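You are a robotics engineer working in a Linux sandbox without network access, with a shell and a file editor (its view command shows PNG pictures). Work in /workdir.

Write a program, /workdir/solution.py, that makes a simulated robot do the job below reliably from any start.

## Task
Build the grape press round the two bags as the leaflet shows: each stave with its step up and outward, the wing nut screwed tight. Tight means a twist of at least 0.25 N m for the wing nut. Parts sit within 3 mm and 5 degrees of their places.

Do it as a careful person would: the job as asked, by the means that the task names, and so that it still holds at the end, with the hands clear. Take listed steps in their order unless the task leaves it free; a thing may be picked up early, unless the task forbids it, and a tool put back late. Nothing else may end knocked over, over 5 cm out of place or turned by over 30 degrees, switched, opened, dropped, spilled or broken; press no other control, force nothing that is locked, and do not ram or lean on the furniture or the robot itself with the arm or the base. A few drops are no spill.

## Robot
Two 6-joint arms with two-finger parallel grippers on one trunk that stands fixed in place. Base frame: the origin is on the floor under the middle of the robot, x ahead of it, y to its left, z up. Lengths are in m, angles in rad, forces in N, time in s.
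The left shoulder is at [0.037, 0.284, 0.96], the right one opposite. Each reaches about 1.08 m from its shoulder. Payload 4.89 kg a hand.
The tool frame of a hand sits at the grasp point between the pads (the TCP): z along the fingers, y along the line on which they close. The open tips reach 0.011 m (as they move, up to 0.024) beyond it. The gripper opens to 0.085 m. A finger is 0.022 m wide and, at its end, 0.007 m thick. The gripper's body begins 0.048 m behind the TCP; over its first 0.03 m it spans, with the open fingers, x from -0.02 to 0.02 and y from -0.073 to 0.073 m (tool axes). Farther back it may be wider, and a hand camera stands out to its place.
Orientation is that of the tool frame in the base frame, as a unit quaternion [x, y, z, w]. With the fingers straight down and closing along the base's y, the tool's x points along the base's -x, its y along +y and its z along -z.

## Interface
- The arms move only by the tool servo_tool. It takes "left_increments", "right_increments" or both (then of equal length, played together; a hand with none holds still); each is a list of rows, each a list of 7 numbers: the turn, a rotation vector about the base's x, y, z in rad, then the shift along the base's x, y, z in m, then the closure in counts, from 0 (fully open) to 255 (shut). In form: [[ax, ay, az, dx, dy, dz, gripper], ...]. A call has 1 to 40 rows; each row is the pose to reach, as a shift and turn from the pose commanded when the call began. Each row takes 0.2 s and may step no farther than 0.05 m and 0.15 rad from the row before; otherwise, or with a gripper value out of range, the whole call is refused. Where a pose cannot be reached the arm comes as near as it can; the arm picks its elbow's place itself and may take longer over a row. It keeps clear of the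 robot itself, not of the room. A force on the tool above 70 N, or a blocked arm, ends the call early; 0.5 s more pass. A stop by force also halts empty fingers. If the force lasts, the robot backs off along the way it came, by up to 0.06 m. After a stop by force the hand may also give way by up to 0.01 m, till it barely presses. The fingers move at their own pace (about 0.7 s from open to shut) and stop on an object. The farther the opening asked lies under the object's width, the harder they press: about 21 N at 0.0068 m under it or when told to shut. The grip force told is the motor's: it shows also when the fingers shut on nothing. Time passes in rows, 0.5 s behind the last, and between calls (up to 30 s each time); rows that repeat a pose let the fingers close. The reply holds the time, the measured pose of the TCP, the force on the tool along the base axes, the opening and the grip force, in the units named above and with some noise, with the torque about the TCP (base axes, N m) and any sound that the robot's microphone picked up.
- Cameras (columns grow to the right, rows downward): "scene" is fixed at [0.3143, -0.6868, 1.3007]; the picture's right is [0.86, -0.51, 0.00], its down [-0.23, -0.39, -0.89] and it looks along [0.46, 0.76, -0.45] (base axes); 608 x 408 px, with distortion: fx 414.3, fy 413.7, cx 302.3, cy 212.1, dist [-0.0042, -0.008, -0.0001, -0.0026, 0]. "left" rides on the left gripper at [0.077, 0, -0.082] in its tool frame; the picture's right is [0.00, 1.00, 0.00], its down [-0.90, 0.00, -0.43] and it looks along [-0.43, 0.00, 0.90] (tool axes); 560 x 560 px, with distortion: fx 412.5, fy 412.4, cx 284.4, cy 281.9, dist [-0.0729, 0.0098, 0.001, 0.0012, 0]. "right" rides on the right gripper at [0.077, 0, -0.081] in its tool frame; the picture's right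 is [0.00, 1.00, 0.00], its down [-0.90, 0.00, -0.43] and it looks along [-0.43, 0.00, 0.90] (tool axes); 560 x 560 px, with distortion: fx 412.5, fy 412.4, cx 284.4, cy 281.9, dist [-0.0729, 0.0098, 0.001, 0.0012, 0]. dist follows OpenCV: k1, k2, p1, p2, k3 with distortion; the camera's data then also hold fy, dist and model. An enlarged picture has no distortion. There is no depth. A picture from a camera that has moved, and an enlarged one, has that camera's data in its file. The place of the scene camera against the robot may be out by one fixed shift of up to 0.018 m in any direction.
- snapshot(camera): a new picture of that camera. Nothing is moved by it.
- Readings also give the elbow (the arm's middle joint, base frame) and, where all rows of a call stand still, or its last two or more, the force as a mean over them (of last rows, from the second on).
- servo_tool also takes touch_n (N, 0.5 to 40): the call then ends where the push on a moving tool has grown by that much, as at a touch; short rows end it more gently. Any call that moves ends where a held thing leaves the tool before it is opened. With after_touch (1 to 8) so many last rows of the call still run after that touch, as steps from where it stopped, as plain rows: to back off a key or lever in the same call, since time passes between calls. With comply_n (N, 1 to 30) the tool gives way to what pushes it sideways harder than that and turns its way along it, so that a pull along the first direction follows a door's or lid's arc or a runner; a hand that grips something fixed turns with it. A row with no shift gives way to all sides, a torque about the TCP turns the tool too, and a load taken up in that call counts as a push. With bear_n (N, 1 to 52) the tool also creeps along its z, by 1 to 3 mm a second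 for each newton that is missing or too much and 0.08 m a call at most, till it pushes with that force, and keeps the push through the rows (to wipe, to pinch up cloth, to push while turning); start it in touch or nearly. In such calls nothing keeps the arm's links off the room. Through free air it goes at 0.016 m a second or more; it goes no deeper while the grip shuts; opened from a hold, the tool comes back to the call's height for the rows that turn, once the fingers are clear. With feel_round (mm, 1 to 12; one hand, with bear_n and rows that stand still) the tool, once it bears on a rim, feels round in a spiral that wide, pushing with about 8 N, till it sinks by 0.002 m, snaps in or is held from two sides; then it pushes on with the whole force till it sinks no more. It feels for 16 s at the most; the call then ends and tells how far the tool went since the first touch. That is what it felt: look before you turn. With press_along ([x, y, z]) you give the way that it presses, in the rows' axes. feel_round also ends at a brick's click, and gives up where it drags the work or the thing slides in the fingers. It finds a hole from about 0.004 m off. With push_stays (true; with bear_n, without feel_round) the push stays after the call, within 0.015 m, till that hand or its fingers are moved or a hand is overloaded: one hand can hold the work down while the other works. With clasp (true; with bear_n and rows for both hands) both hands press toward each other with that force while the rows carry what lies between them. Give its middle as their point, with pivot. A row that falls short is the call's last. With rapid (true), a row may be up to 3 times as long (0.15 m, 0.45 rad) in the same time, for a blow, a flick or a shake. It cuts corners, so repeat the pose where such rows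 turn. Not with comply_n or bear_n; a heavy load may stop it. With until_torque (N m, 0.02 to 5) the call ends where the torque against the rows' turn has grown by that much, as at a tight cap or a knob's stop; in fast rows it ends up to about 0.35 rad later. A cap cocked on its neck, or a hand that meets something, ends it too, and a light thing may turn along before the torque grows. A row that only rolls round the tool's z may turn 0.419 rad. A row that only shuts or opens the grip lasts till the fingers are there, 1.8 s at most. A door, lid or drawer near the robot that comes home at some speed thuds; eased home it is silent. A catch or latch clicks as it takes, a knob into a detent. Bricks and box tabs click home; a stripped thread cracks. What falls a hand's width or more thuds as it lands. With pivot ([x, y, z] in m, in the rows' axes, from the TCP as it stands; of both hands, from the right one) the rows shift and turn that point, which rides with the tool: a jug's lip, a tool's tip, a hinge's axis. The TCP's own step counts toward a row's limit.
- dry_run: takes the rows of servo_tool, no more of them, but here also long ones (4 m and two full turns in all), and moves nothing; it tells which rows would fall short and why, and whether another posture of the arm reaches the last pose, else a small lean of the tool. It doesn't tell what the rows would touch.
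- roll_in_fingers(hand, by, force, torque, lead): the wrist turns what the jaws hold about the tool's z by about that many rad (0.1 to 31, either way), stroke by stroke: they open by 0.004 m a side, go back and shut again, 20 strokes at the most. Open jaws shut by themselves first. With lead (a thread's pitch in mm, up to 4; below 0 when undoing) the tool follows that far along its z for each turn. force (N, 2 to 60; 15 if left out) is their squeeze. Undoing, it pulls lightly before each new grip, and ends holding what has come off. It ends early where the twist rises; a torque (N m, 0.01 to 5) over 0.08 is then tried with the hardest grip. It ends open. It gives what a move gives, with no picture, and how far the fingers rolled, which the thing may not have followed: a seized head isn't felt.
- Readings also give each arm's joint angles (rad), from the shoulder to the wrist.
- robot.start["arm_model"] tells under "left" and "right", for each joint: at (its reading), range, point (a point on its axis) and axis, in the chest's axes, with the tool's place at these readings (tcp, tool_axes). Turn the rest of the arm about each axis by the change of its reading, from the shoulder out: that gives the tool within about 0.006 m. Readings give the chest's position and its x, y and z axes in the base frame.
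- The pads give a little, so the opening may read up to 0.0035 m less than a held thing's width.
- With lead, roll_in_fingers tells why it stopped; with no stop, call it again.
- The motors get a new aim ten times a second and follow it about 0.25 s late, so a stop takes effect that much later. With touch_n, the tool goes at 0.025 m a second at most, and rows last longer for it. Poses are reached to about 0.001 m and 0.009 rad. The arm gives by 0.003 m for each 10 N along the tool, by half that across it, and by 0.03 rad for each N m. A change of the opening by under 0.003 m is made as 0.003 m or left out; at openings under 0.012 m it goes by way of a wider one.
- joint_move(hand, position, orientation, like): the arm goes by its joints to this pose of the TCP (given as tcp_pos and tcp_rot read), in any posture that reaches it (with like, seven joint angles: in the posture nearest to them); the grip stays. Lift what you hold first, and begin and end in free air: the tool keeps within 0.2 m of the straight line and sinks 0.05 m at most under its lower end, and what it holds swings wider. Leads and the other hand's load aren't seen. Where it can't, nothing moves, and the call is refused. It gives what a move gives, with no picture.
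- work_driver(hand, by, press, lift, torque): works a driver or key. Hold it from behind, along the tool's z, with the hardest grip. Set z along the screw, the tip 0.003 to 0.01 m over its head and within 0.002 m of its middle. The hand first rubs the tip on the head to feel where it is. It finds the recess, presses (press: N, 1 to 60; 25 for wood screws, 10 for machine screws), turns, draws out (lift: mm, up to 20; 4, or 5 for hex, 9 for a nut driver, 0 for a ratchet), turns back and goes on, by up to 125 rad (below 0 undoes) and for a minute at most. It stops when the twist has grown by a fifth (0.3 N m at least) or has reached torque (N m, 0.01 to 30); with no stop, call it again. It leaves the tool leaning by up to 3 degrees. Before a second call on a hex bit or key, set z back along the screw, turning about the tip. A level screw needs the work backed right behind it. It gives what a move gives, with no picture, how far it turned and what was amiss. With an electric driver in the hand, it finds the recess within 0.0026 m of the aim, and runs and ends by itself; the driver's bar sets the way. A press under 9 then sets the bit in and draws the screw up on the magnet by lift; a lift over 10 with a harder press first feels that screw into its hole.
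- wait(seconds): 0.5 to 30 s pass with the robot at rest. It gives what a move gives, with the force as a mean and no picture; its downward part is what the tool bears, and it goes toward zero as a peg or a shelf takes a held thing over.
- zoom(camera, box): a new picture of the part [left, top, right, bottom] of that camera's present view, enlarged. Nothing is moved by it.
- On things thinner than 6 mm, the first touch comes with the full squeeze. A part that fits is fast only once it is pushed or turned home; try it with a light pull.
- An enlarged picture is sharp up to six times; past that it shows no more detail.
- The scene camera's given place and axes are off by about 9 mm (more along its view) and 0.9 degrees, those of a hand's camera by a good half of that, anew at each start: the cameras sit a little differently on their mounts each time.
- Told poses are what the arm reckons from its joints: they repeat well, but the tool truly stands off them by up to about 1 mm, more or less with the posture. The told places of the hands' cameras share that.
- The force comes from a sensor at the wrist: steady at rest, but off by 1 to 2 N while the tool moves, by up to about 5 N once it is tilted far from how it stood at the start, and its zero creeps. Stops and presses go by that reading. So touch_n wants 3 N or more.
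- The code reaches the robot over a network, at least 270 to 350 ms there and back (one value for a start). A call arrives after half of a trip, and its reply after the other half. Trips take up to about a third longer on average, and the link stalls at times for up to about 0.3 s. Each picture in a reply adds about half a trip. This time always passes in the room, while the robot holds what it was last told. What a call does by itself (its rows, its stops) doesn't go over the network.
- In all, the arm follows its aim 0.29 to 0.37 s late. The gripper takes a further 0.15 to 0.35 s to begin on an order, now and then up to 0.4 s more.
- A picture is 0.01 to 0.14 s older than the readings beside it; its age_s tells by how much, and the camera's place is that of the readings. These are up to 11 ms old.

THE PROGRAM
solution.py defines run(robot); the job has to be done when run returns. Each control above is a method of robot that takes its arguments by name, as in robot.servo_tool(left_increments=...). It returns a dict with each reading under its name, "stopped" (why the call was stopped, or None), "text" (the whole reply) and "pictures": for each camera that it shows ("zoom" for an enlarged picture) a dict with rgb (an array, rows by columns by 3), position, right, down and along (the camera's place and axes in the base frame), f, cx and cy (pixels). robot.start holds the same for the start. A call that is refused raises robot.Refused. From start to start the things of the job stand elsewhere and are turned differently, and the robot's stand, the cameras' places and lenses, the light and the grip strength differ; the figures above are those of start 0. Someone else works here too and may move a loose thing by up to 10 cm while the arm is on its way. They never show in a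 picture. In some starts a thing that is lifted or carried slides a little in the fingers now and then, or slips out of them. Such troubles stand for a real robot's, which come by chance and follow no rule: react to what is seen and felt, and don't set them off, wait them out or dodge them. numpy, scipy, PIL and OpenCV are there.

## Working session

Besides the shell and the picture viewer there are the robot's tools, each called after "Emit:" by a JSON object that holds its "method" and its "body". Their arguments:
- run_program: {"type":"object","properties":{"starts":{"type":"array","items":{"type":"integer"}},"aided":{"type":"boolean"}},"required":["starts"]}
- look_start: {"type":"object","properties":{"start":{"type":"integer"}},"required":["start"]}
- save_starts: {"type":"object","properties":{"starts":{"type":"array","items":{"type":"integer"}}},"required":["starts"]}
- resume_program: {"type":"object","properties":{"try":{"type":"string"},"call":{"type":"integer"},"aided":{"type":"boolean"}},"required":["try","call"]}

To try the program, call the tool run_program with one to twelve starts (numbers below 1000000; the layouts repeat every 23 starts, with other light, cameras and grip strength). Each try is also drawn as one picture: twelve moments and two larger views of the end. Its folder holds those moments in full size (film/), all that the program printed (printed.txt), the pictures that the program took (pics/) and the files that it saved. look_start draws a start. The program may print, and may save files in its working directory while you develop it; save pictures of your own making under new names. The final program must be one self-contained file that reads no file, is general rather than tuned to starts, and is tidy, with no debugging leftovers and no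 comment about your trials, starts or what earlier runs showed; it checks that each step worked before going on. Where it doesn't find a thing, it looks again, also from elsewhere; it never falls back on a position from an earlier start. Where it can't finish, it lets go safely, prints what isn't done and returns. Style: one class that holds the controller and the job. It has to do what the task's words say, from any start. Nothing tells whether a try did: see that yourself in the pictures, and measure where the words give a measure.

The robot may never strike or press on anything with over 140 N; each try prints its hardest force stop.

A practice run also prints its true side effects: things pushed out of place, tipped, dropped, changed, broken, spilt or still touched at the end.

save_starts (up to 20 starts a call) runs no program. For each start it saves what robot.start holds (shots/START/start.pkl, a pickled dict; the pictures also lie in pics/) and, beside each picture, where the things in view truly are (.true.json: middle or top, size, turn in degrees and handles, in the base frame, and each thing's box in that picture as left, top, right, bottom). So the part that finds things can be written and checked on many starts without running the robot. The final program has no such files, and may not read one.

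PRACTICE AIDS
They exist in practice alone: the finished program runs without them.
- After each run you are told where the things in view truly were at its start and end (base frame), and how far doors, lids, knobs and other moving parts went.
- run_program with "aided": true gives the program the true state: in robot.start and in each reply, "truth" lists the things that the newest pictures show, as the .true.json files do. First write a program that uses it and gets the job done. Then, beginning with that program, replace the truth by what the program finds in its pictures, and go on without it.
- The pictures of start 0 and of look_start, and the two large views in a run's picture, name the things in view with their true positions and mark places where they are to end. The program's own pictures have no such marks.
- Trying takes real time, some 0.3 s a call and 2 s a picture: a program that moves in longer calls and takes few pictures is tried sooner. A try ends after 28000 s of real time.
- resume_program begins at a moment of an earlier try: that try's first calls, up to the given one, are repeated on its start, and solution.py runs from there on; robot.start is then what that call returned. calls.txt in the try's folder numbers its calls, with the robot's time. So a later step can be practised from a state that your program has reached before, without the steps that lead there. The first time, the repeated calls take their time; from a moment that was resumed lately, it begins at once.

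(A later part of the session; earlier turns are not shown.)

```bash
cd /workdir; ls; ls src dev runs; wc -l src/*; cat src/00_head.py src/05_init.py src/10_geometry.py
```

```text
__pycache__
dev
pics
runs
shots
solution.py
src
start0
dev:
ba.py
base.py
col.py
col2.py
det.py
det2.py
dims.py
dims2.py
fitpress.py
fp2.py
geo.py
hooks.py
lib.py
m2.py
meas.py
mk.sh
mont.py
off1.py
pl.py
rect.py
sheet.py
sheet_left.png
sheet_right.png
sheet_scene.png
t_exp.py
t_job.py
t_survey.py
tight.py
tp.py
v.png

runs:
002_start1
003_start2
004_start2
005_start2
006_start2
007_start14
007_start2
007_start5
007_start8
008_start0
008_start1
008_start10
008_start11
008_start13
008_start16
008_start18
008_start19
008_start3
008_start4
008_start6
008_start7
009_start1
009_start2
010_start11
010_start2
010_start3
010_start4

src:
00_head.py
05_init.py
10_geometry.py
20_arm.py
30_pictures.py
40_finding.py
50_planning.py
60_handling.py
70_job.py
   48 src/00_head.py
   17 src/05_init.py
  116 src/10_geometry.py
  134 src/20_arm.py
  184 src/30_pictures.py
  206 src/40_finding.py
  104 src/50_planning.py
   98 src/60_handling.py
   41 src/70_job.py
  948 total
"""Builds the grape press: bags, staves, hoop, boards, block and wing nut, in the leaflet's order.

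Every part is known as a set of convex pieces. These serve to find it in the hand cameras'
pictures (colour first, then its outline), to plan grips that are in reach and clear of the rest,
and to see how it sits in the fingers and in the press. Poses are 4 x 4 matrices in the base frame.
"""
from types import SimpleNamespace as Record

import cv2
import numpy as np
from numpy.linalg import inv, norm
from scipy.optimize import least_squares, linear_sum_assignment
from scipy.spatial import ConvexHull
from scipy.spatial.transform import Rotation

HANDS = ("left", "right")
TABLE = 0.74                          # height of the table top
AREA = (0.58, 1.16, -0.66, 0.78)      # where parts may lie: x from, x to, y from, y to

# The press, from the table up; its x axis points away from the spout.
FLOOR = 0.034
RING_TOP = 0.0535
SPINDLE_TOP = 0.181
SOCKET_RADIUS = 0.061
BAG_TOP = FLOOR + 0.068
STEP_TOP = FLOOR + 0.084
STAVE_TOP = FLOOR + 0.108
BATTEN_TOP = BAG_TOP + 0.028
BLOCK_TOP = BATTEN_TOP + 0.030
STAVE_PITCH = 0.036                   # between the slots of a rack
RACK_FLOOR = 0.006
THREAD_PITCH = 0.004

TRAVEL = TABLE + SPINDLE_TOP + 0.014  # nothing that travels hangs lower than this
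FULL_REACH = 0.808                    # from shoulder to wrist, with the elbow still a little bent
FULL_ROLL = 2.95                      # of the last joint, either way
OPEN = 0.085
RELEASE = 0.005                       # how much wider than a part the fingers open to let it go
LEANS = np.radians([0] + [side * lean for lean in (4, 7, 10, 14, 18, 23, 28, 34, 40, 46) for side in (1, -1)])

COUNT = {"rack": 2, "board": 2, "block": 1, "bag": 2, "hoop": 1, "nut": 1, "stave": 12}
ENTRY = {"bag": RING_TOP, "stave": RING_TOP, "hoop": STAVE_TOP, "board": STAVE_TOP,
         "block": SPINDLE_TOP, "nut": SPINDLE_TOP}      # where a part's foot meets its guides
COLOUR = {"press": "red", "nut": "red", "bag": "purple", "hoop": "black",
          "stave": "wood", "board": "wood", "block": "wood", "rack": "wood"}


class GrapePress:
    def __init__(self, robot):
        self.robot = robot
        self.shapes = self.part_shapes()
        self.tool, self.width, self.reading = {}, {}, None
        self.note(robot.start)
        self.opening = dict.fromkeys(HANDS, OPEN)           # as ordered
        self.held = dict.fromkeys(HANDS)                    # the part in a hand, and its pose in the tool frame
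        self.shoulder = {hand: np.add(robot.start["chest position"], robot.start["arm_model"][hand]["point"][0])
                         for hand in HANDS}
        self.mount = {hand: inv(self.tool[hand]) @ self.told_camera(robot.start["pictures"][hand]) for hand in HANDS}
        self.mount_error = {hand: np.eye(4) for hand in HANDS}
        self.calibrated = set()
        self.grey = {}
        self.clouds = {}
        self.press = {}                                     # its pose as each arm reckons it
        self.things = []                                    # all else on the table

    # ------------------------------------------------------------------ geometry

    @staticmethod
    def pose(at=(0, 0, 0), yaw=0.0, turn=None):
        """A pose from a position and a yaw, or a rotation vector."""
        T = np.eye(4)
        T[:3, :3] = cv2.Rodrigues(np.array((0, 0, yaw) if turn is None else turn, float))[0]
        T[:3, 3] = at
        return T

    @staticmethod
    def put(T, points):
        return np.asarray(points, float) @ T[:3, :3].T + T[:3, 3]

    @staticmethod
    def turn_of(T):
        return Rotation.from_matrix(T[:3, :3]).as_rotvec()

    @staticmethod
    def yaw_of(T):
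        return np.arctan2(T[1, 0], T[0, 0])

    @staticmethod
    def wrap(angle):
        return (angle + np.pi) % (2 * np.pi) - np.pi

    @staticmethod
    def prism(outline, low, high):
        """Corners of an upright prism, from measures in mm."""
        return np.array([(x, y, z) for z in (low, high) for x, y in outline]) / 1000

    @classmethod
    def box(cls, xs, ys, zs):
        return cls.prism([(x, y) for x in xs for y in ys], *zs)

    @staticmethod
    def arc(radius, corners, half=np.pi):
        angles = np.linspace(-half, half, corners + 1)
        return np.c_[radius * np.cos(angles), radius * np.sin(angles)]

    @classmethod
    def part_shapes(cls):
        """Convex pieces of each kind of thing. Bags and boards have their origin on the press's axis."""
        prism, box, arc = cls.prism, cls.box, cls.arc

        def segment(radius, flat):
            return arc(radius, 16, np.arccos(flat / radius))

        inner, outer = arc(64.2, 36), arc(66.7, 36)
        spout = prism(arc(6, 12), -117, -90)[:, [2, 0, 1]] + (0, 0, 0.035)
        wing = np.r_[box((-4, 4), (15, 26.5), (12, 30.5)), box((-2, 2), (13, 29), (12, 30.5)),
                     box((-2, 2), (15, 26.5), (9.5, 33))]
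        feet = [cls.put(cls.pose(yaw=k * 2 * np.pi / 3), box((70, 122), (-11, 11), (0, 4))) for k in range(3)]
        return {
            "press": [np.r_[prism(arc(96, 48), 32, 47.4), prism(arc(90, 48), 27, 32)],
                      cls.put(cls.pose(yaw=np.pi / 12), prism(arc(72, 12), 30, RING_TOP * 1000)),
                      prism(arc(7, 12), 30, SPINDLE_TOP * 1000), spout] + feet,
            "bag": [np.r_[prism(segment(47, 8), 1, 64), prism(segment(39, 8), 0, 68)] + (0.0026, 0, 0)],
            "stave": [box((-5, 5), (-12.5, 12.5), (0, 84)),
                      np.r_[box((-5, 1), (-12.5, 12.5), (84, 103)), box((-5, -2), (-12.5, 12.5), (103, 108))]],
            "rack": [box((-21, 21), (-104.7, 104.7), (0, 25.5))],
            "hoop": [prism(np.r_[inner[k:k + 2], outer[k:k + 2]], 0, 15.5) for k in range(36)]
                    + [box((-5.8, 5.8), (side * 66, side * 89.6), (0.5, 15)) for side in (-1, 1)],
            "board": [prism(segment(53.4, 8.8), 0, 11.6), box((18, 30), (-30, 30), (11.6, 27.4))],
            "block": [prism(arc(29, 32), 0, 30)],
            "nut": [prism(arc(20, 24), 0, 4.7), prism(arc(14, 24), 4.7, 26)] + [wing, wing * (1, -1, 1)],
        }

    @staticmethod
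    def tip(width):
        """How far the finger tips reach beyond the tool's centre point at this opening."""
        return np.sqrt(0.0575 ** 2 - (width / 2 - 0.0055) ** 2) - 0.033

    @classmethod
    def hand_shape(cls, width):
        """Convex pieces of the hand at this opening, in the tool frame; the two pads come first."""
        box, y, z = cls.box, width * 500, cls.tip(width) * 1000
        elbow_y, elbow_z = np.interp(y, (0, 20, 42.5), (56, 62, 63)), np.interp(y, (0, 20, 42.5), (-63, -74, -87))
        knuckle = box((-14.5, 14.5), (y + 1, y + 14), (z - 50, z - 38))
        joint = box((-14.5, 14.5), (y + 19, y + 31), (z - 57, z - 45))
        finger = [box((-11, 11), (y, y + 7.5), (z - 38, z)),
                  box((-7.5, 7.5), (y + 7, y + 13), (z - 38, z - 6)), np.r_[knuckle, joint],
                  np.r_[knuckle, box((-19.5, 19.5), (7, 20), (-84, -62))],
                  np.r_[joint, box((-14, 14), (elbow_y - 24, elbow_y + 7), (elbow_z - 7, elbow_z + 6))]]
        return [piece * (1, side, 1) for piece in finger for side in (1, -1)] + [
            np.r_[box((-18, 18), (-23, 23), (-60, -48)), box((-21, 21), (-44, 44), (-105, -76))],
            cls.prism(cls.arc(41, 12), -200, -92), cls.prism(cls.arc(62, 12), -300, -185),
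            box((-57, -28), (-18, 18), (-130, -88)), box((35, 102), (-16, 16), (-130, -84))]

    @staticmethod
    def surface(piece, step):
        """Points spread over the faces of a convex piece, its corners among them."""
        points = [piece]
        for a, b, c in piece[ConvexHull(piece).simplices]:
            count = int(max(norm(b - a), norm(c - a), norm(c - b)) / step) + 1
            u, v = np.mgrid[:count + 1, :count + 1]
            points.append(a + (np.outer(u[u + v <= count], b - a) + np.outer(v[u + v <= count], c - a)) / count)
        points = np.vstack(points)
        return np.vstack([piece, points[np.unique(np.round(points / step), axis=0, return_index=True)[1]]])

    @staticmethod
    def walls(pieces):
        """Pieces as they hinder a hand that comes from above: the lines round each one's plan, and its top."""
        return [(ConvexHull(piece[:, :2]).equations, piece[:, 2].max()) for piece in pieces]

    @staticmethod
    def room(points, walls):
        """The least level distance from the points to what stands higher than they are; below zero if they meet."""
        points = points[np.argsort(points[:, 2])]
        room = 0.05
        for lines, top in walls:
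            lower = points[:np.searchsorted(points[:, 2], top + 0.0004), :2]
            if len(lower):
                room = min(room, (lines[:, :2] @ lower.T + lines[:, 2:]).max(axis=0).min())
        return room
```

```bash
cd /workdir; cat src/20_arm.py src/30_pictures.py
```

```text
    # ------------------------------------------------------------------ the arms

    def note(self, reading):
        self.reading = reading
        for hand in HANDS:
            turn = Rotation.from_quat(reading[hand + "_tcp_rot"]).as_rotvec()
            self.tool[hand] = self.pose(reading[hand + "_tcp_pos"], turn=turn)
            self.width[hand] = max(reading[hand + "_width"], 0.0)
        return reading

    @classmethod
    def tool_pose(cls, at, yaw=0.0, lean=(0, 0)):
        """Fingers down and the camera on the robot's side, turned by yaw, then leant by a level rotation vector."""
        return cls.pose(at, turn=(*lean, 0)) @ cls.pose(yaw=yaw) @ np.diag([-1.0, 1, -1, 1])

    def posture(self, hand, T):
        """The distance from shoulder to wrist and the last joint's roll that a tool pose takes, and the arm's heading."""
        axis = T[..., :3, 2]
        wrist = T[..., :3, 3] - 0.242 * axis - self.shoulder[hand]
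        aside = np.arcsin(0.134 / np.maximum(norm(wrist[..., :2], axis=-1), 0.2))
        heading = np.arctan2(wrist[..., 1], wrist[..., 0]) + (aside if hand == "left" else -aside)
        ahead = np.stack([np.cos(heading), np.sin(heading), 0 * heading], axis=-1)
        link = np.cross(axis, np.cross((0, 0, 1), ahead))
        link /= norm(link, axis=-1, keepdims=True)
        wrist = wrist - 0.1 * link
        roll = np.arctan2(-(link * T[..., :3, 1]).sum(-1), -(link * T[..., :3, 0]).sum(-1))
        return np.hypot((wrist * ahead).sum(-1), wrist[..., 2]), roll, heading

    def reaches(self, hand, T, spare=0.0):
        stretch, roll, _ = self.posture(hand, T)
        return (stretch < FULL_REACH - spare) & (abs(roll) < FULL_ROLL)

    def lowest(self, hand):
        """Points in the tool frame that may hang lowest: the pads, the camera and what is held."""
        pieces = self.hand_shape(self.width[hand])
        points = pieces[:4] + pieces[-2:]
        if self.held[hand]:
            points.append(self.put(self.held[hand].seat, np.vstack(self.shapes[self.held[hand].part.kind])))
        return np.vstack(points)

    def within_reach(self, hand, T, points):
        """The pose, leant away from the shoulder about its lowest point as far as the arm's length asks."""
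        leant = T
        for angle in np.arange(0.01, 0.8, 0.01):
            stretch, _, heading = self.posture(hand, leant)
            if stretch <= FULL_REACH:
                break
            hanging = self.put(T, points)
            foot = hanging[hanging[:, 2] < hanging[:, 2].min() + 0.004].mean(axis=0)
            leant = self.pose(foot, turn=angle * np.array([np.sin(heading), -np.cos(heading), 0])) @ self.pose(-foot) @ T
            leant[2, 3] += max(0, hanging[:, 2].min() - self.put(leant, points)[:, 2].min() - 0.002)
        return leant

    def raised(self, hand, T, level=TRAVEL):
        """The pose moved up, where need be, till nothing on the hand hangs below that level."""
        return self.above(T, max(0, level - self.put(T, self.lowest(hand))[:, 2].min()))

    def way(self, hand, goals, step, turn=0.1, start=None):
        """Poses from the present one through the goals, the wrist rolling within its range."""
        def numbers(T):
            swing = np.cross((0, 0, -1), T[:3, 2])
            lean = swing * np.arccos(np.clip(-T[2, 2], -1, 1)) / max(norm(swing), 1e-9)
            yaw = self.yaw_of(self.pose(turn=-lean) @ T @ np.diag([-1.0, 1, -1, 1]))
            _, roll, heading = self.posture(hand, T)
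            return np.r_[T[:3, 3], heading + roll + self.wrap(yaw - heading - roll), lean[:2]]

        poses, points, here = [], self.lowest(hand), numbers(self.tool[hand] if start is None else start)
        for goal in goals:
            there = numbers(goal)
            count = int(max(norm((there - here)[:3]) / step, norm((there - here)[3:]) / turn)) + 1
            for v in np.linspace(here, there, count + 1)[1:]:
                poses.append(self.within_reach(hand, self.tool_pose(v[:3], v[3], v[4:]), points))
            here = there
        return poses

    def play(self, ways, **options):
        """Runs the hands through their poses, together; a number among them sets a new opening."""
        longest = (0.14, 0.42) if options.get("rapid") else (0.048, 0.145)
        ways = {hand: list(way) for hand, way in ways.items()}
        while any(ways.values()):
            rows = {}
            for hand, way in ways.items():
                start, last, rows[hand] = self.tool[hand], np.zeros(6), []
                while way and len(rows[hand]) < 36:
                    goal = way.pop(0)
                    if np.isscalar(goal):
                        self.opening[hand], row = goal, last
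                    else:
                        turn = self.turn_of(goal @ inv(start))
                        other = turn * (1 - 2 * np.pi / max(norm(turn), 1e-9))
                        row = np.r_[min(turn, other, key=lambda t: norm(t - last[:3])), goal[:3, 3] - start[:3, 3]]
                    count = int(max(norm((row - last)[3:]) / longest[0], norm((row - last)[:3]) / longest[1])) + 1
                    rows[hand] += [[*map(float, r), self.closure(hand)] for r in np.linspace(last, row, count + 1)[1:]]
                    last = row
                    if norm(last[:3]) > 3.6:
                        break
            length = max(map(len, rows.values()))
            increments = {hand + "_increments": r + r[-1:] * (length - len(r)) for hand, r in rows.items() if r}
            if self.note(self.robot.servo_tool(**increments, **options))["stopped"]:
                break
        return self.reading["stopped"]

    def closure(self, hand):
        return int(round(255 * (1 - np.clip(self.opening[hand], 0, OPEN) / OPEN)))

    def travel(self, goals):
        """Brings hands to these poses by a way that clears the things on the table."""
        ways = {hand: [] for hand in goals}
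        for hand, goal in goals.items():
            corners = [self.tool[hand], self.raised(hand, self.tool[hand]), self.raised(hand, goal), goal]
            for start, end in zip(corners, corners[1:]):
                if not np.allclose(start, end, atol=1e-3):
                    leg = self.way(hand, [end], 0.055, 0.3, start)
                    ways[hand] += leg + leg[-1:]
        return self.play(ways, rapid=True)

    def parked(self, hand):
        return self.tool_pose((0.52, 0.40 if hand == "left" else -0.40, 1.10))

    def go(self, hand, goal):
        """Brings one hand to a pose while the other gets out of its way."""
        other = HANDS[hand == "left"]
        away = norm(self.tool[other][:3, 3] - self.parked(other)[:3, 3]) < 0.02
        return self.travel({hand: goal} if away else {hand: goal, other: self.parked(other)})

    def above(self, T, height):
        return self.pose((0, 0, height)) @ T

    def roll(self, hand, angle, step, **options):
        """Turns a hand that points down about its own axis, anticlockwise as seen from above."""
        angles = np.linspace(0, angle, int(abs(angle) / step) + 2)[1:]
        rows = [[*map(float, -a * self.tool[hand][:3, 2]), 0.0, 0.0, 0.0, self.closure(hand)] for a in angles]
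        return self.note(self.robot.servo_tool(**{hand + "_increments": rows}, **options))["stopped"]

    # ------------------------------------------------------------------ pictures

    def look(self, hand):
        view = self.view_of(hand, self.robot.snapshot(camera=hand)["pictures"][hand])
        self.tool[hand] = view.tool
        return view

    def view_of(self, hand, picture):
        """A picture without its distortion, with the camera's told pose and the hand's outline in it."""
        focus = np.array([picture["f"], picture.get("fy", picture["f"])])
        middle = np.array([picture["cx"], picture["cy"]])
        K = np.array([[focus[0], 0, middle[0]], [0, focus[1], middle[1]], [0, 0, 1]])
        size = picture["rgb"].shape[1::-1]
        maps = cv2.initUndistortRectifyMap(K, np.array(picture.get("dist", [0] * 5), float), None, K, size, cv2.CV_32FC1)
        rgb = cv2.remap(picture["rgb"].astype(np.float32), *maps, cv2.INTER_CUBIC, borderMode=cv2.BORDER_REPLICATE)
        told = self.told_camera(picture)
        view = Record(hand=hand, rgb=cv2.GaussianBlur(rgb, (0, 0), 0.6), focus=focus, middle=middle, told=told,
                      tool=told @ inv(self.mount[hand]), colours=None)
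        fingers = [self.put(view.tool, piece) for piece in self.hand_shape(self.width[hand])[:8]]
        rim = 5 if hand in self.calibrated else 45
        view.hidden = cv2.dilate(self.render(view, fingers), np.ones((rim, rim), np.uint8)) > 0
        return view

    @staticmethod
    def told_camera(picture):
        T = np.eye(4)
        axes = np.array([picture["right"], picture["down"], picture["along"]]).T
        T[:3, :3], T[:3, 3] = Rotation.from_matrix(axes).as_matrix(), picture["position"]
        return T

    def camera(self, view):
        return view.told @ self.mount_error[view.hand]

    def project(self, view, points):
        camera = self.camera(view)
        local = (np.asarray(points) - camera[:3, 3]) @ camera[:3, :3]
        return local[..., :2] / np.maximum(local[..., 2:], 0.01) * view.focus + view.middle

    def render(self, view, pieces):
        mask = np.zeros(view.rgb.shape[:2], np.uint8)
        for piece in pieces:
            corners = np.clip(self.project(view, piece), -5000, 5000).astype(np.float32)
            cv2.fillConvexPoly(mask, np.round(cv2.convexHull(corners) * 16).astype(np.int32), 1, shift=4)
        return mask

    @staticmethod
    def sample(image, pixels, outside=0):
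        """The image's values at an array of pixel positions."""
        if not pixels.size:
            return np.zeros(pixels.shape[:-1] + image.shape[2:])
        at = pixels.astype(np.float32).reshape(len(pixels), -1, 2)
        values = cv2.remap(image, at, None, cv2.INTER_LINEAR, borderMode=cv2.BORDER_CONSTANT, borderValue=outside)
        return values.reshape(pixels.shape[:-1] + image.shape[2:])

    def in_sight(self, view, pixels):
        return self.sample(view.hidden.astype(np.float32), pixels, outside=1) < 0.01

    def table_grid(self, area, step, height):
        x, y = np.meshgrid(np.arange(area[0], area[1], step), np.arange(area[2], area[3], step), indexing="ij")
        return np.dstack([x, y, np.full_like(x, TABLE + height)])

    def balance(self, views):
        """Takes the table's colour in these views of one camera as that camera's grey."""
        grid = self.table_grid((0.66, 1.0, -0.5, 0.6), 0.01, 0).reshape(-1, 3)
        pixels = [self.project(view, grid) for view in views]
        colours = np.vstack([self.sample(v.rgb, p[self.in_sight(v, p)]) for v, p in zip(views, pixels)])
        self.grey[views[0].hand] = np.median(colours, axis=0).astype(np.float32)

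    def colours(self, view):
        """How much each pixel looks like each material, from 0 to 1."""
        if view.colours is None:
            balanced = cv2.GaussianBlur(view.rgb, (0, 0), 0.7) / self.grey[view.hand]
            hue, saturation, value = cv2.split(cv2.cvtColor(np.maximum(balanced, 1e-3), cv2.COLOR_RGB2HSV))
            hue = np.where(hue > 180, hue - 360, hue)

            def rise(x, low, high):
                return np.clip((x - low) / (high - low), 0, 1)

            strong = rise(saturation * value, 0.025, 0.05)
            view.colours = {
                "red": strong * rise(hue, -16, -8) * rise(hue, 15, 10) * rise(saturation, 0.2, 0.42),
                "purple": strong * rise(hue, -85, -70) * rise(hue, -10, -18) * rise(saturation, 0.07, 0.16),
                "black": rise(value, 0.68, 0.48) * rise(saturation * value, 0.11, 0.06),
                "wood": strong * rise(hue, 9, 15) * rise(hue, 58, 48) * rise(saturation, 0.1, 0.21)}
        return view.colours

    # ------------------------------------------------------------------ fitting shapes to pictures

    def uncovered(self, view, points, others):
        """Which points the camera sees past these convex pieces, each given by the planes of its faces."""
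        eye, clear = self.camera(view)[:3, 3], np.ones(len(points), bool)
        for planes in others:
            slope = (points - eye) @ planes[:, :3].T
            crossing = (0.0008 - planes[:, 3] - planes[:, :3] @ eye) / np.where(slope == 0, 1e-12, slope)
            clear &= np.where(slope < 0, crossing, 0).max(axis=1) >= np.where(slope < 0, 1, crossing).min(axis=1).clip(max=0.995)
        return clear

    def outline(self, view, pieces, T, others=()):
        """Points on a shape's outline in this view (in its own frame), and the outward normals there."""
        points, normals = [], []
        for piece in pieces:
            pixels = self.project(view, self.put(T, piece))
            a = cv2.convexHull(pixels.astype(np.float32), returnPoints=False)[:, 0]
            b = np.roll(a, -1)
            along = pixels[b] - pixels[a]
            length = norm(along, axis=1)
            ends = np.cumsum(length)
            marks = np.linspace(0, ends[-1], int(np.clip(ends[-1] / 3, 4, 400)), endpoint=False) + 0.5
            edge = np.minimum(np.searchsorted(ends, marks), len(a) - 1)
            left = ((ends[edge] - marks) / np.maximum(length[edge], 1e-6))[:, None]
            points.append(piece[a[edge]] * left + piece[b[edge]] * (1 - left))
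            normals.append(along[edge][:, ::-1] * (1, -1) / np.maximum(length[edge], 1e-6)[:, None])
        points, normals = np.vstack(points), np.vstack(normals)
        pixels = self.project(view, self.put(T, points))
        body = self.render(view, [self.put(T, piece) for piece in pieces]).astype(np.float32)
        keep = (self.sample(body, pixels + 2.5 * normals) < 0.3) & self.in_sight(view, pixels)
        keep[keep] = self.uncovered(view, self.put(T, points[keep]), others)
        return points[keep], normals[keep]

    def edges(self, view, pixels, normals, span, colour=None):
        """The likeliest edge along each normal: where it lies and how far it can be trusted, from 0 to 1."""
        steps = np.arange(-span - 2.5, span + 2.6, 0.5)
        line = pixels[:, None] + normals[:, None] * steps[:, None]
        profile = self.sample(view.rgb, line) / self.grey[view.hand]
        strength = norm(profile[:, 4:] - profile[:, :-4], axis=2)[:, 2:-2]
        score = np.sqrt(strength[:, 1:-1]) * np.exp(-0.5 * (steps[5:-5] / span) ** 2)
        score *= (strength[:, 1:-1] >= strength[:, 2:]) & (strength[:, 1:-1] > strength[:, :-2])
        score *= self.in_sight(view, line[:, 10:]) & self.in_sight(view, line[:, :-10])
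        fits = np.ones_like(score)
        if colour:
            likeness = self.sample(self.colours(view)[colour], line)
            fits = likeness[:, 1:-9] * (1 - 0.7 * likeness[:, 10:])
        rows, best = np.arange(len(pixels)), np.argmax(score * fits, axis=1)
        before, peak, after = (strength[rows, best + k] for k in range(3))
        offset = steps[5 + best] + 0.25 * np.clip((after - before) / (2 * peak - before - after + 1e-6), -1, 1)
        trust = np.clip(peak / 0.1 - 0.3, 0, 1) * np.sqrt(fits[rows, best]) * (score[rows, best] > 0)
        return pixels + normals * offset[:, None], trust

    def observe(self, view, kind, pieces, T, span, others=()):
        """Points on a shape's edges, their normals in the view, where the picture has them, and how surely."""
        points, normals = self.outline(view, pieces, T, others)
        seen = [(points, normals, *self.edges(view, self.project(view, self.put(T, points)), normals, span, COLOUR[kind]))]
        if kind == "press" and span < 3:
            rims, tangents = self.socket_rims()
            clear = self.uncovered(view, self.put(T, rims), others)
            pixels = self.project(view, self.put(T, rims[clear]))
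            along = self.project(view, self.put(T, (rims + 1e-3 * tangents)[clear])) - pixels
            normals = along[:, ::-1] * (1, -1) / norm(along, axis=1, keepdims=True)
            seen.append((rims[clear], normals, *self.edges(view, pixels, normals, span)))
        return (view, *map(np.concatenate, zip(*seen)))

    def fit(self, views, kind, T, spread, spans=(12, 6, 3, 2), others=(), pieces=None, frame=None):
        """Moves a shape until its outline lies on the pictures' edges.

        spread tells how far it may be off: shifts along the frame's axes, then turns about them (by default,
        the base's axes at its middle). Returns the pose, and the share of its outline that lies on an edge.
        """
        pieces = self.shapes[kind] if pieces is None else pieces
        frame = self.pose(self.put(T, np.vstack(pieces).mean(axis=0))) if frame is None else frame
        others = [ConvexHull(piece).equations for piece in others]
        local, change, support = inv(frame) @ T, np.zeros(6), 0.0

        def moved(c):
            return frame @ self.pose(c[:3], turn=c[3:]) @ local

        def misses(c):
            return np.concatenate([((self.project(v, self.put(moved(c), p)) - q) * n).sum(axis=1)
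                                   for v, p, n, q, _ in seen])

        for span in spans:
            seen = [self.observe(view, kind, pieces, T, span, others) for view in views]
            trust, prior = np.concatenate([item[4] for item in seen]), np.diag(1 / np.square(spread))
            if len(trust) < 15:
                return T, 0.0
            miss, step = misses(change), np.zeros(6)
            slopes = np.array([(misses(change + 1e-5 * axis) - miss) / 1e-5 for axis in np.eye(6)]).T
            for scale in (span, span / 2, span / 4, span / 4):
                weighted = slopes.T * (trust / (1 + ((miss + slopes @ step) / scale) ** 2) / max(1.5, span / 2) ** 2)
                step = -np.linalg.solve(weighted @ slopes + prior, weighted @ miss + prior @ change)
            change += step
            T = moved(change)
            support = np.mean((trust > 0.25) & (abs(misses(change)) < (3 if kind == "bag" else 1.5)))
        return T, support
```

```bash
cd /workdir; cat src/40_finding.py src/50_planning.py
```

```text
    # ------------------------------------------------------------------ finding things

    def footprints(self, views, colour, levels, area, step):
        """A map of where something of this colour may stand that reaches through both levels."""
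        total, count = 0, 0
        for view in views:
            layers = [self.project(view, self.table_grid(area, step, level)) for level in levels]
            seen = self.in_sight(view, layers[0]) & self.in_sight(view, layers[1])
            total += seen * np.minimum(*(self.sample(self.colours(view)[colour], layer) for layer in layers))
            count += seen
        return (total / np.maximum(count, 1)).astype(np.float32)

    def detect(self, views, kind, area=AREA, rest=None, step=0.002):
        """Poses at which a thing of this kind, lying as given, matches a coloured patch; the best first."""
        rest = np.eye(4) if rest is None else rest
        pieces = [self.put(rest, piece) for piece in self.shapes[kind]]
        corners = np.vstack(pieces)
        levels = (0.032, 0.046) if kind == "press" else corners[:, 2].max() * np.array([0.15, 0.6])
        middle = np.r_[(corners.min(axis=0) + corners.max(axis=0))[:2] / 2, 0]
        half = int(norm((corners - middle)[:, :2], axis=1).max() / step) + 7
        stamps = []
        for yaw in np.arange(0, 2 * np.pi, np.pi / 24):
            turned = self.pose(yaw=yaw) @ self.pose(-middle)
            fine = np.zeros((4 * half + 2,) * 2, np.uint8)
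            for piece in pieces:
                cells = (self.put(turned, piece)[:, 1::-1] / step + half) * 2 + 0.5
                cv2.fillConvexPoly(fine, np.round(cv2.convexHull(cells.astype(np.float32)) * 16).astype(np.int32), 1, shift=4)
            inside = cv2.resize(fine.astype(np.float32), None, fx=0.5, fy=0.5, interpolation=cv2.INTER_AREA)
            band = abs(cv2.distanceTransform((inside < 0.5).astype(np.uint8), cv2.DIST_L2, 3) - 3.5) < 2
            stamps.append((turned, (inside / inside.sum() - 0.8 * band / band.sum()).astype(np.float32)))
        field = self.footprints(views, COLOUR[kind], levels, area, step)
        padded = np.pad(field, half)
        count, _, stats, _ = cv2.connectedComponentsWithStats(cv2.dilate((field > 0.35).astype(np.uint8), np.ones((5, 5))))
        found = []
        for left, top, width, height, cells in stats[1:count]:
            if cells < 0.5 * inside.sum():
                continue
            patch = padded[top:top + height + 2 * half, left:left + width + 2 * half]
            scores = np.array([cv2.matchTemplate(patch, stamp, cv2.TM_CCORR) for _, stamp in stamps])
            for _ in range(3):
                k, i, j = np.unravel_index(np.argmax(scores), scores.shape)
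                if scores[k, i, j] > 0.25:
                    at = (area[0] + (top + i) * step, area[2] + (left + j) * step, TABLE)
                    found.append((scores[k, i, j], self.pose(at) @ stamps[k][0] @ rest))
                scores[:, max(i - 15, 0):i + 16, max(j - 15, 0):j + 16] = 0
        return sorted(found, key=lambda item: -item[0])

    @staticmethod
    def socket_rims():
        """Points on the inner and outer top edges of the ring of sockets, and the edges' directions."""
        angles, along = np.repeat(np.arange(12) * np.pi / 6, 7), np.tile(np.linspace(-0.012, 0.012, 7), 12)
        out = np.c_[np.cos(angles), np.sin(angles), 0 * angles]
        tangents = np.cross((0, 0, 1), out)
        points = [out * radius + tangents * along[:, None] + (0, 0, RING_TOP) for radius in (0.0526, 0.0695)]
        return np.vstack(points), np.vstack([tangents] * 2)

    def calibrate(self, hand, views, press):
        """Finds how the hand's camera really sits, and the press with it, from views with different turns."""
        spread = np.array([0.008] * 3 + [0.015] * 3 + [0.05, 0.05, 0.3])
        guess = np.zeros(9)

        def adopt(x):
            self.mount_error[hand] = self.pose(x[:3], turn=x[3:6])
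            return press @ self.pose((x[6], x[7], 0), x[8])

        for span in (36, 20, 10, 5, 3, 2, 1.5, 1.5):
            T = adopt(guess)
            seen = [self.observe(view, "press", self.shapes["press"], T, span) for view in views]

            def misses(x):
                moved = adopt(x)
                return np.concatenate([((self.project(v, self.put(moved, p)) - q) * n).sum(axis=1) * trust
                                       for v, p, n, q, trust in seen] + [0.5 * x / spread])

            solved = least_squares(misses, guess, loss="cauchy", f_scale=span / 4, x_scale=spread, max_nfev=12)
            guess = solved.x
        self.press[hand] = adopt(guess)
        trusted = np.concatenate([item[4] for item in seen]) > 0.25
        return np.mean(trusted & (abs(solved.fun[:-9]) < 1))

    def facing(self, point, yaw, height, back=0.02):
        """A tool pose, its fingers at that height, from which the camera has the point well in view."""
        ahead = np.array([np.cos(yaw), np.sin(yaw), 0])
        return self.tool_pose(np.r_[point[:2], height] - back * ahead, yaw)

    def survey(self, shift=0.0):
        """Pictures of the whole table from above."""
        views = []
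        for left, right in ((0.20, -0.11), (0.52, -0.42)):
            self.travel({"left": self.tool_pose((0.73 + shift, left + shift, 1.13)),
                         "right": self.tool_pose((0.73 + shift, right + shift, 1.13))})
            views += [self.look(hand) for hand in HANDS]
        return views

    def turned_press(self, views, press):
        """The press's pose, turned about its axis till the spout and the feet fall on red, with none beside them."""
        marks = [(-r, y, 0.035, -0.5 if y else 1) for r in (0.104, 0.108, 0.112) for y in (-0.013, 0, 0.013)]
        marks += [(*self.put(self.pose(yaw=k * 2 * np.pi / 3), (0.118, y, 0.004)), 1)
                  for k in range(3) for y in (-0.007, 0.007)]
        marks, yaws, score = np.array(marks), np.radians(np.arange(-180, 180, 2)), 0
        for view in views:
            seen, support = self.fit([view], "press", press, (0.02, 0.02, 1e-5, 1e-5, 1e-5, 1e-5), (20, 10, 5),
                                     pieces=self.shapes["press"][:1])
            points = np.array([self.put(seen @ self.pose(yaw=yaw), marks[:, :3]) for yaw in yaws])
            score += support * self.sample(self.colours(view)["red"], self.project(view, points)) @ marks[:, 3]
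        spout_to_robot = 1 + 0.15 * np.cos(yaws + self.yaw_of(press))
        return press @ self.pose(yaw=yaws[np.argmax(score * spout_to_robot)])

    def find_press(self, views):
        """Finds the press, and calibrates both cameras on it."""
        found = self.detect(views, "press")
        if not found or found[0][0] < 0.5:
            return False
        press = self.turned_press(views, found[0][1])
        for hand, side in (("right", 1), ("left", -1)):
            own = [view for view in views if view.hand == hand
                   and norm(view.tool[:2, 3] - press[:2, 3]) < 0.45]
            for yaw, height in ((-1.2, 1.0), (0.35, 0.955), (1.95, 0.97)):
                self.go(hand, self.facing(press[:3, 3], side * yaw, height))
                own.append(self.look(hand))
            if self.calibrate(hand, own, press) < 0.4:
                return False
            self.calibrated.add(hand)
            press = self.press[hand]
        return True

    def pieces(self, kind, T):
        return [self.put(T, piece) for piece in self.shapes[kind]]

    def middle(self, kind, T):
        corners = np.vstack(self.pieces(kind, T))
        return (corners.min(axis=0) + corners.max(axis=0)) / 2

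    def surroundings(self, hand, spot, but=None, radius=0.15, with_press=True):
        """The convex pieces that come near a spot: of the press, and of all things but one."""
        pieces = self.pieces("press", self.press[hand]) if with_press else []
        for thing in self.things:
            if thing is not but:
                pieces += self.pieces(thing.kind, thing.pose)
        return [piece for piece in pieces
                if norm(np.clip(spot[:2], piece[:, :2].min(axis=0), piece[:, :2].max(axis=0)) - spot[:2]) < radius]

    def slots(self, rack):
        return [rack.pose @ self.pose((0, (k - 2.5) * STAVE_PITCH, RACK_FLOOR), np.pi / 2) for k in range(6)]

    def steepest(self, views, spot, count=3):
        """The views that show a spot best: those that have it in sight, the most nearly above it first."""
        def slant(view):
            sight = view.told[:3, 3] - spot
            return norm(sight[:2]) / sight[2]

        showing = [view for view in views if self.in_sight(view, self.project(view, [spot]))[0]]
        return sorted(showing, key=slant)[:count] or views[:1]

    def best_fit(self, views, kind, T, turns, but=None, spread=0.008, spans=(14, 10, 6, 3, 2), pieces=None):
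        """The best fit of a thing that stands on the table, begun from each of these turns about its middle."""
        spot = self.middle(kind, T)
        views = self.steepest(views, spot)
        others = self.surroundings(views[0].hand, spot, but, 0.12)
        spread = (spread, spread, 1e-5, 1e-5, 1e-5, {"block": 1e-5, "stave": 0.05}.get(kind, 0.3))
        fits = [self.fit(views, kind, self.pose(spot, turn) @ self.pose(-spot) @ T, spread, spans, others, pieces)
                for turn in turns]
        return max(fits, key=lambda item: item[1])

    def find_staves(self, views, rack):
        """Lists the staves that stand in a rack, with the side that their steps are on."""
        def wooden(slot):
            points = self.put(slot, self.box((-1, 1), (-8, 8), (75, 98)))
            return np.mean([self.sample(self.colours(view)["wood"], self.project(view, points))
                            for view in self.steepest(views, points.mean(axis=0))]) > 0.6

        post = self.box((-5, 5), (-12.5, 12.5), (0, 95))
        posts = [self.put(inv(rack.pose) @ slot, post) for slot in self.slots(rack) if wooden(slot)]
        rack.pose, _ = self.best_fit(views, "rack", rack.pose, (0,), rack, pieces=self.shapes["rack"] + posts)
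        staves = [Record(kind="stave", pose=slot, placed=False) for slot in self.slots(rack) if wooden(slot)]
        self.things += staves
        for stave in staves:
            stave.pose, support = self.best_fit(views, "stave", stave.pose, (0, np.pi), stave, 0.001, (4, 2, 2))
            if support < 0.45:
                self.forget(stave)

    def find_parts(self, views):
        """Lists anew what lies loose on the table."""
        self.things = [thing for thing in self.things if thing.placed]
        for kind, count in COUNT.items():
            if kind == "stave":
                continue
            for score, T in self.detect(views, kind):
                if score < 0.5 or len(self.every(kind)) == count:
                    break
                spot = self.middle(kind, T)
                if self.room(spot[None] * (1, 1, 0), self.walls(self.surroundings("left", spot))) < 0.005:
                    continue
                turns = {"bag": np.arange(10) * np.pi / 5, "nut": (0, np.pi / 2)}.get(kind, (0,))
                T, support = self.best_fit(views, kind, T, turns)
                if support > 0.35:
                    self.things.append(Record(kind=kind, pose=T, placed=False))
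                    if kind == "rack":
                        self.find_staves(views, self.things[-1])

    def every(self, kind):
        return [thing for thing in self.things if thing.kind == kind]

    def forget(self, thing):
        self.things = [other for other in self.things if other is not thing]

    # ------------------------------------------------------------------ planning grips

    @staticmethod
    def bites(kind):
        """Where the pads may take a part.

        Each is a point between the pads, the angle from the part's x axis along which they close, the width
        there and how far below the point the tips go (all in mm and degrees), and a cost.
        """
        if kind == "bag":
            widths = {y: np.sqrt(50 ** 2 - max(abs(y) - 11, 0) ** 2) - 9 for y in (0, -22, 22, -24, 24)}
            return [((9 + width / 2, y, 56), 0, width, 12, abs(y) / 6) for y, width in widths.items()]
        if kind == "stave":
            return [((-2, 0, 94), 0, 6, 8.5, 0), ((0, 0, 92), 90, 25, 9, 4)]
        if kind == "hoop":
            return [((0, y, 9), 0, 11.6, 7.5, abs(y) / 4 - 20) for y in (-80, 80, -83, 83)] + [
                ((65.5 * np.cos(a), 65.5 * np.sin(a), 9), np.degrees(a), 4, 7.5, 3)
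                for a in np.radians((0, 30, 55, 125, 150, 180, 210, 235, 305, 330))]
        if kind == "board":
            return [((x, 0, 21), 90, 60, 7.5, abs(x - 24) / 5) for x in (24, 20)] + [
                ((24, y, 21), 0, 12, 7.5, abs(y) / 12) for y in (0, -18, 18, -20, 20)]
        if kind == "block":
            return [((0, 0, 20), angle, 58, 11, 0) for angle in range(0, 180, 30)]
        return [((0, 0, 17), 0, 28, 10, 0), ((0, 0, 22), 90, 58, 10, 2)]

    def holds(self, part):
        """Ways to take a part as it lies, as tool poses in the part's frame.

        The tool may lean about the line on which it closes. A slant of that line itself, which lengthens
        the reach, is only for the approach: the closing pads bring the part in line with them.
        """
        holds = []
        for point, angle, width, depth, cost in self.bites(part.kind):
            bite = part.pose @ self.pose(np.divide(point, 1000), np.radians(angle))
            width, depth = width / 1000, min(depth / 1000, bite[2, 3] - TABLE - 0.0015)
            if abs(bite[2, 0]) > 0.3:
                continue
            for side in (1, -1):
                frame, level = bite.copy(), np.cross(side * bite[:3, 0], (0, 0, -1))
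                level /= norm(level)
                frame[:3, :3] = np.c_[level, side * bite[:3, 0], np.cross(level, side * bite[:3, 0])]
                for slant in (0,) if part.kind == "stave" else (0, -0.13, 0.13, -0.24, 0.24):
                    short = 0 if part.kind == "bag" else (width / 2 + 0.016) * abs(slant)
                    if 2 * depth - short - width / 2 * abs(slant) < 0.006:
                        continue
                    for lean in LEANS:
                        beyond = (depth - short - 0.011 * abs(np.sin(lean))) / np.cos(lean)
                        turned = self.pose(turn=(0, lean, 0))
                        reach = self.pose((0, 0, beyond - self.tip(width)))
                        holds.append(Record(bite=inv(part.pose) @ frame, width=width, cost=cost + (slant / 0.1) ** 2,
                                            approach=inv(part.pose) @ frame @ self.pose(turn=(slant, 0, 0)) @ turned @ reach,
                                            grip=inv(part.pose) @ frame @ turned @ reach))
        return holds

    def strain(self, hand, T):
        """A cost for tool poses that lean or come near the arm's limits; infinite beyond them."""
        stretch, roll, _ = self.posture(hand, self.above(T, 0.04))
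        lean = np.arccos(np.clip(-T[..., 2, 2], -1, 1))
        cost = (lean / 0.4) ** 2 + (roll / 2.6) ** 4 + np.exp((stretch - FULL_REACH) / 0.015) + stretch
        return np.where((stretch < FULL_REACH) & (abs(roll) < FULL_ROLL) & (lean < 0.95), cost, np.inf)

    def options(self, part, places, holds):
        """Grips that are in reach both where the part lies and at one of these places; the cheapest first."""
        approaches = part.pose @ np.array([hold.approach for hold in holds])
        grips, costs = np.array([hold.grip for hold in holds]), np.array([hold.cost for hold in holds])
        options = []
        for hand in HANDS:
            taking = costs + self.strain(hand, approaches)
            for place in places:
                total = taking + self.strain(hand, self.press[hand] @ place @ grips)
                options += [(total[k], hand, k, place) for k in np.flatnonzero(np.isfinite(total))]
        return sorted(options, key=lambda option: option[0])

    def cramp(self, T, opening, walls):
        """A cost for how close the hand comes to things at this pose; infinite if too close."""
        key = round(opening, 3)
        if key not in self.clouds:
            self.clouds[key] = np.vstack([self.surface(piece, 0.003 if piece[:, 2].max() > -0.08 else 0.01)
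                                          for piece in self.hand_shape(key)])
        points = self.put(T, self.clouds[key])
        room = self.room(points, walls) if points[:, 2].min() > TABLE + 0.0008 else 0
        return np.inf if room < 0.0012 else (max(0.006 - room, 0) / 0.003) ** 2

    def plan(self, part, places, holds=None):
        """The best way for one hand to bring a part to one of these places, or None."""
        holds = self.holds(part) if holds is None else holds
        best, takings, tested = Record(cost=np.inf), {}, 0
        options = self.options(part, places, holds) if holds else []
        near_part = self.walls(self.surroundings("left", part.pose[:3, 3], radius=0.22))
        near_place = self.walls(self.surroundings("left", (self.press["left"] @ places[0])[:3, 3], part, 0.22))
        for cost, hand, k, place in options:
            if cost >= best.cost or tested > 900:
                break
            hold, tested = holds[k], tested + 1
            if k not in takings:
                takings[k] = min((self.cramp(part.pose @ hold.approach, hold.width + gap, near_part) + extra, hold.width + gap)
                                 for gap, extra in ((0.02, 0), (0.012, 0.5)))
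            cost += takings[k][0]
            if cost < best.cost:
                cost += self.cramp(self.press[hand] @ place @ hold.grip, hold.width + RELEASE, near_place)
            if cost < best.cost:
                best = Record(cost=cost, part=part, hand=hand, hold=hold, opening=takings[k][1], place=place)
        return best if best.cost < np.inf else None
```

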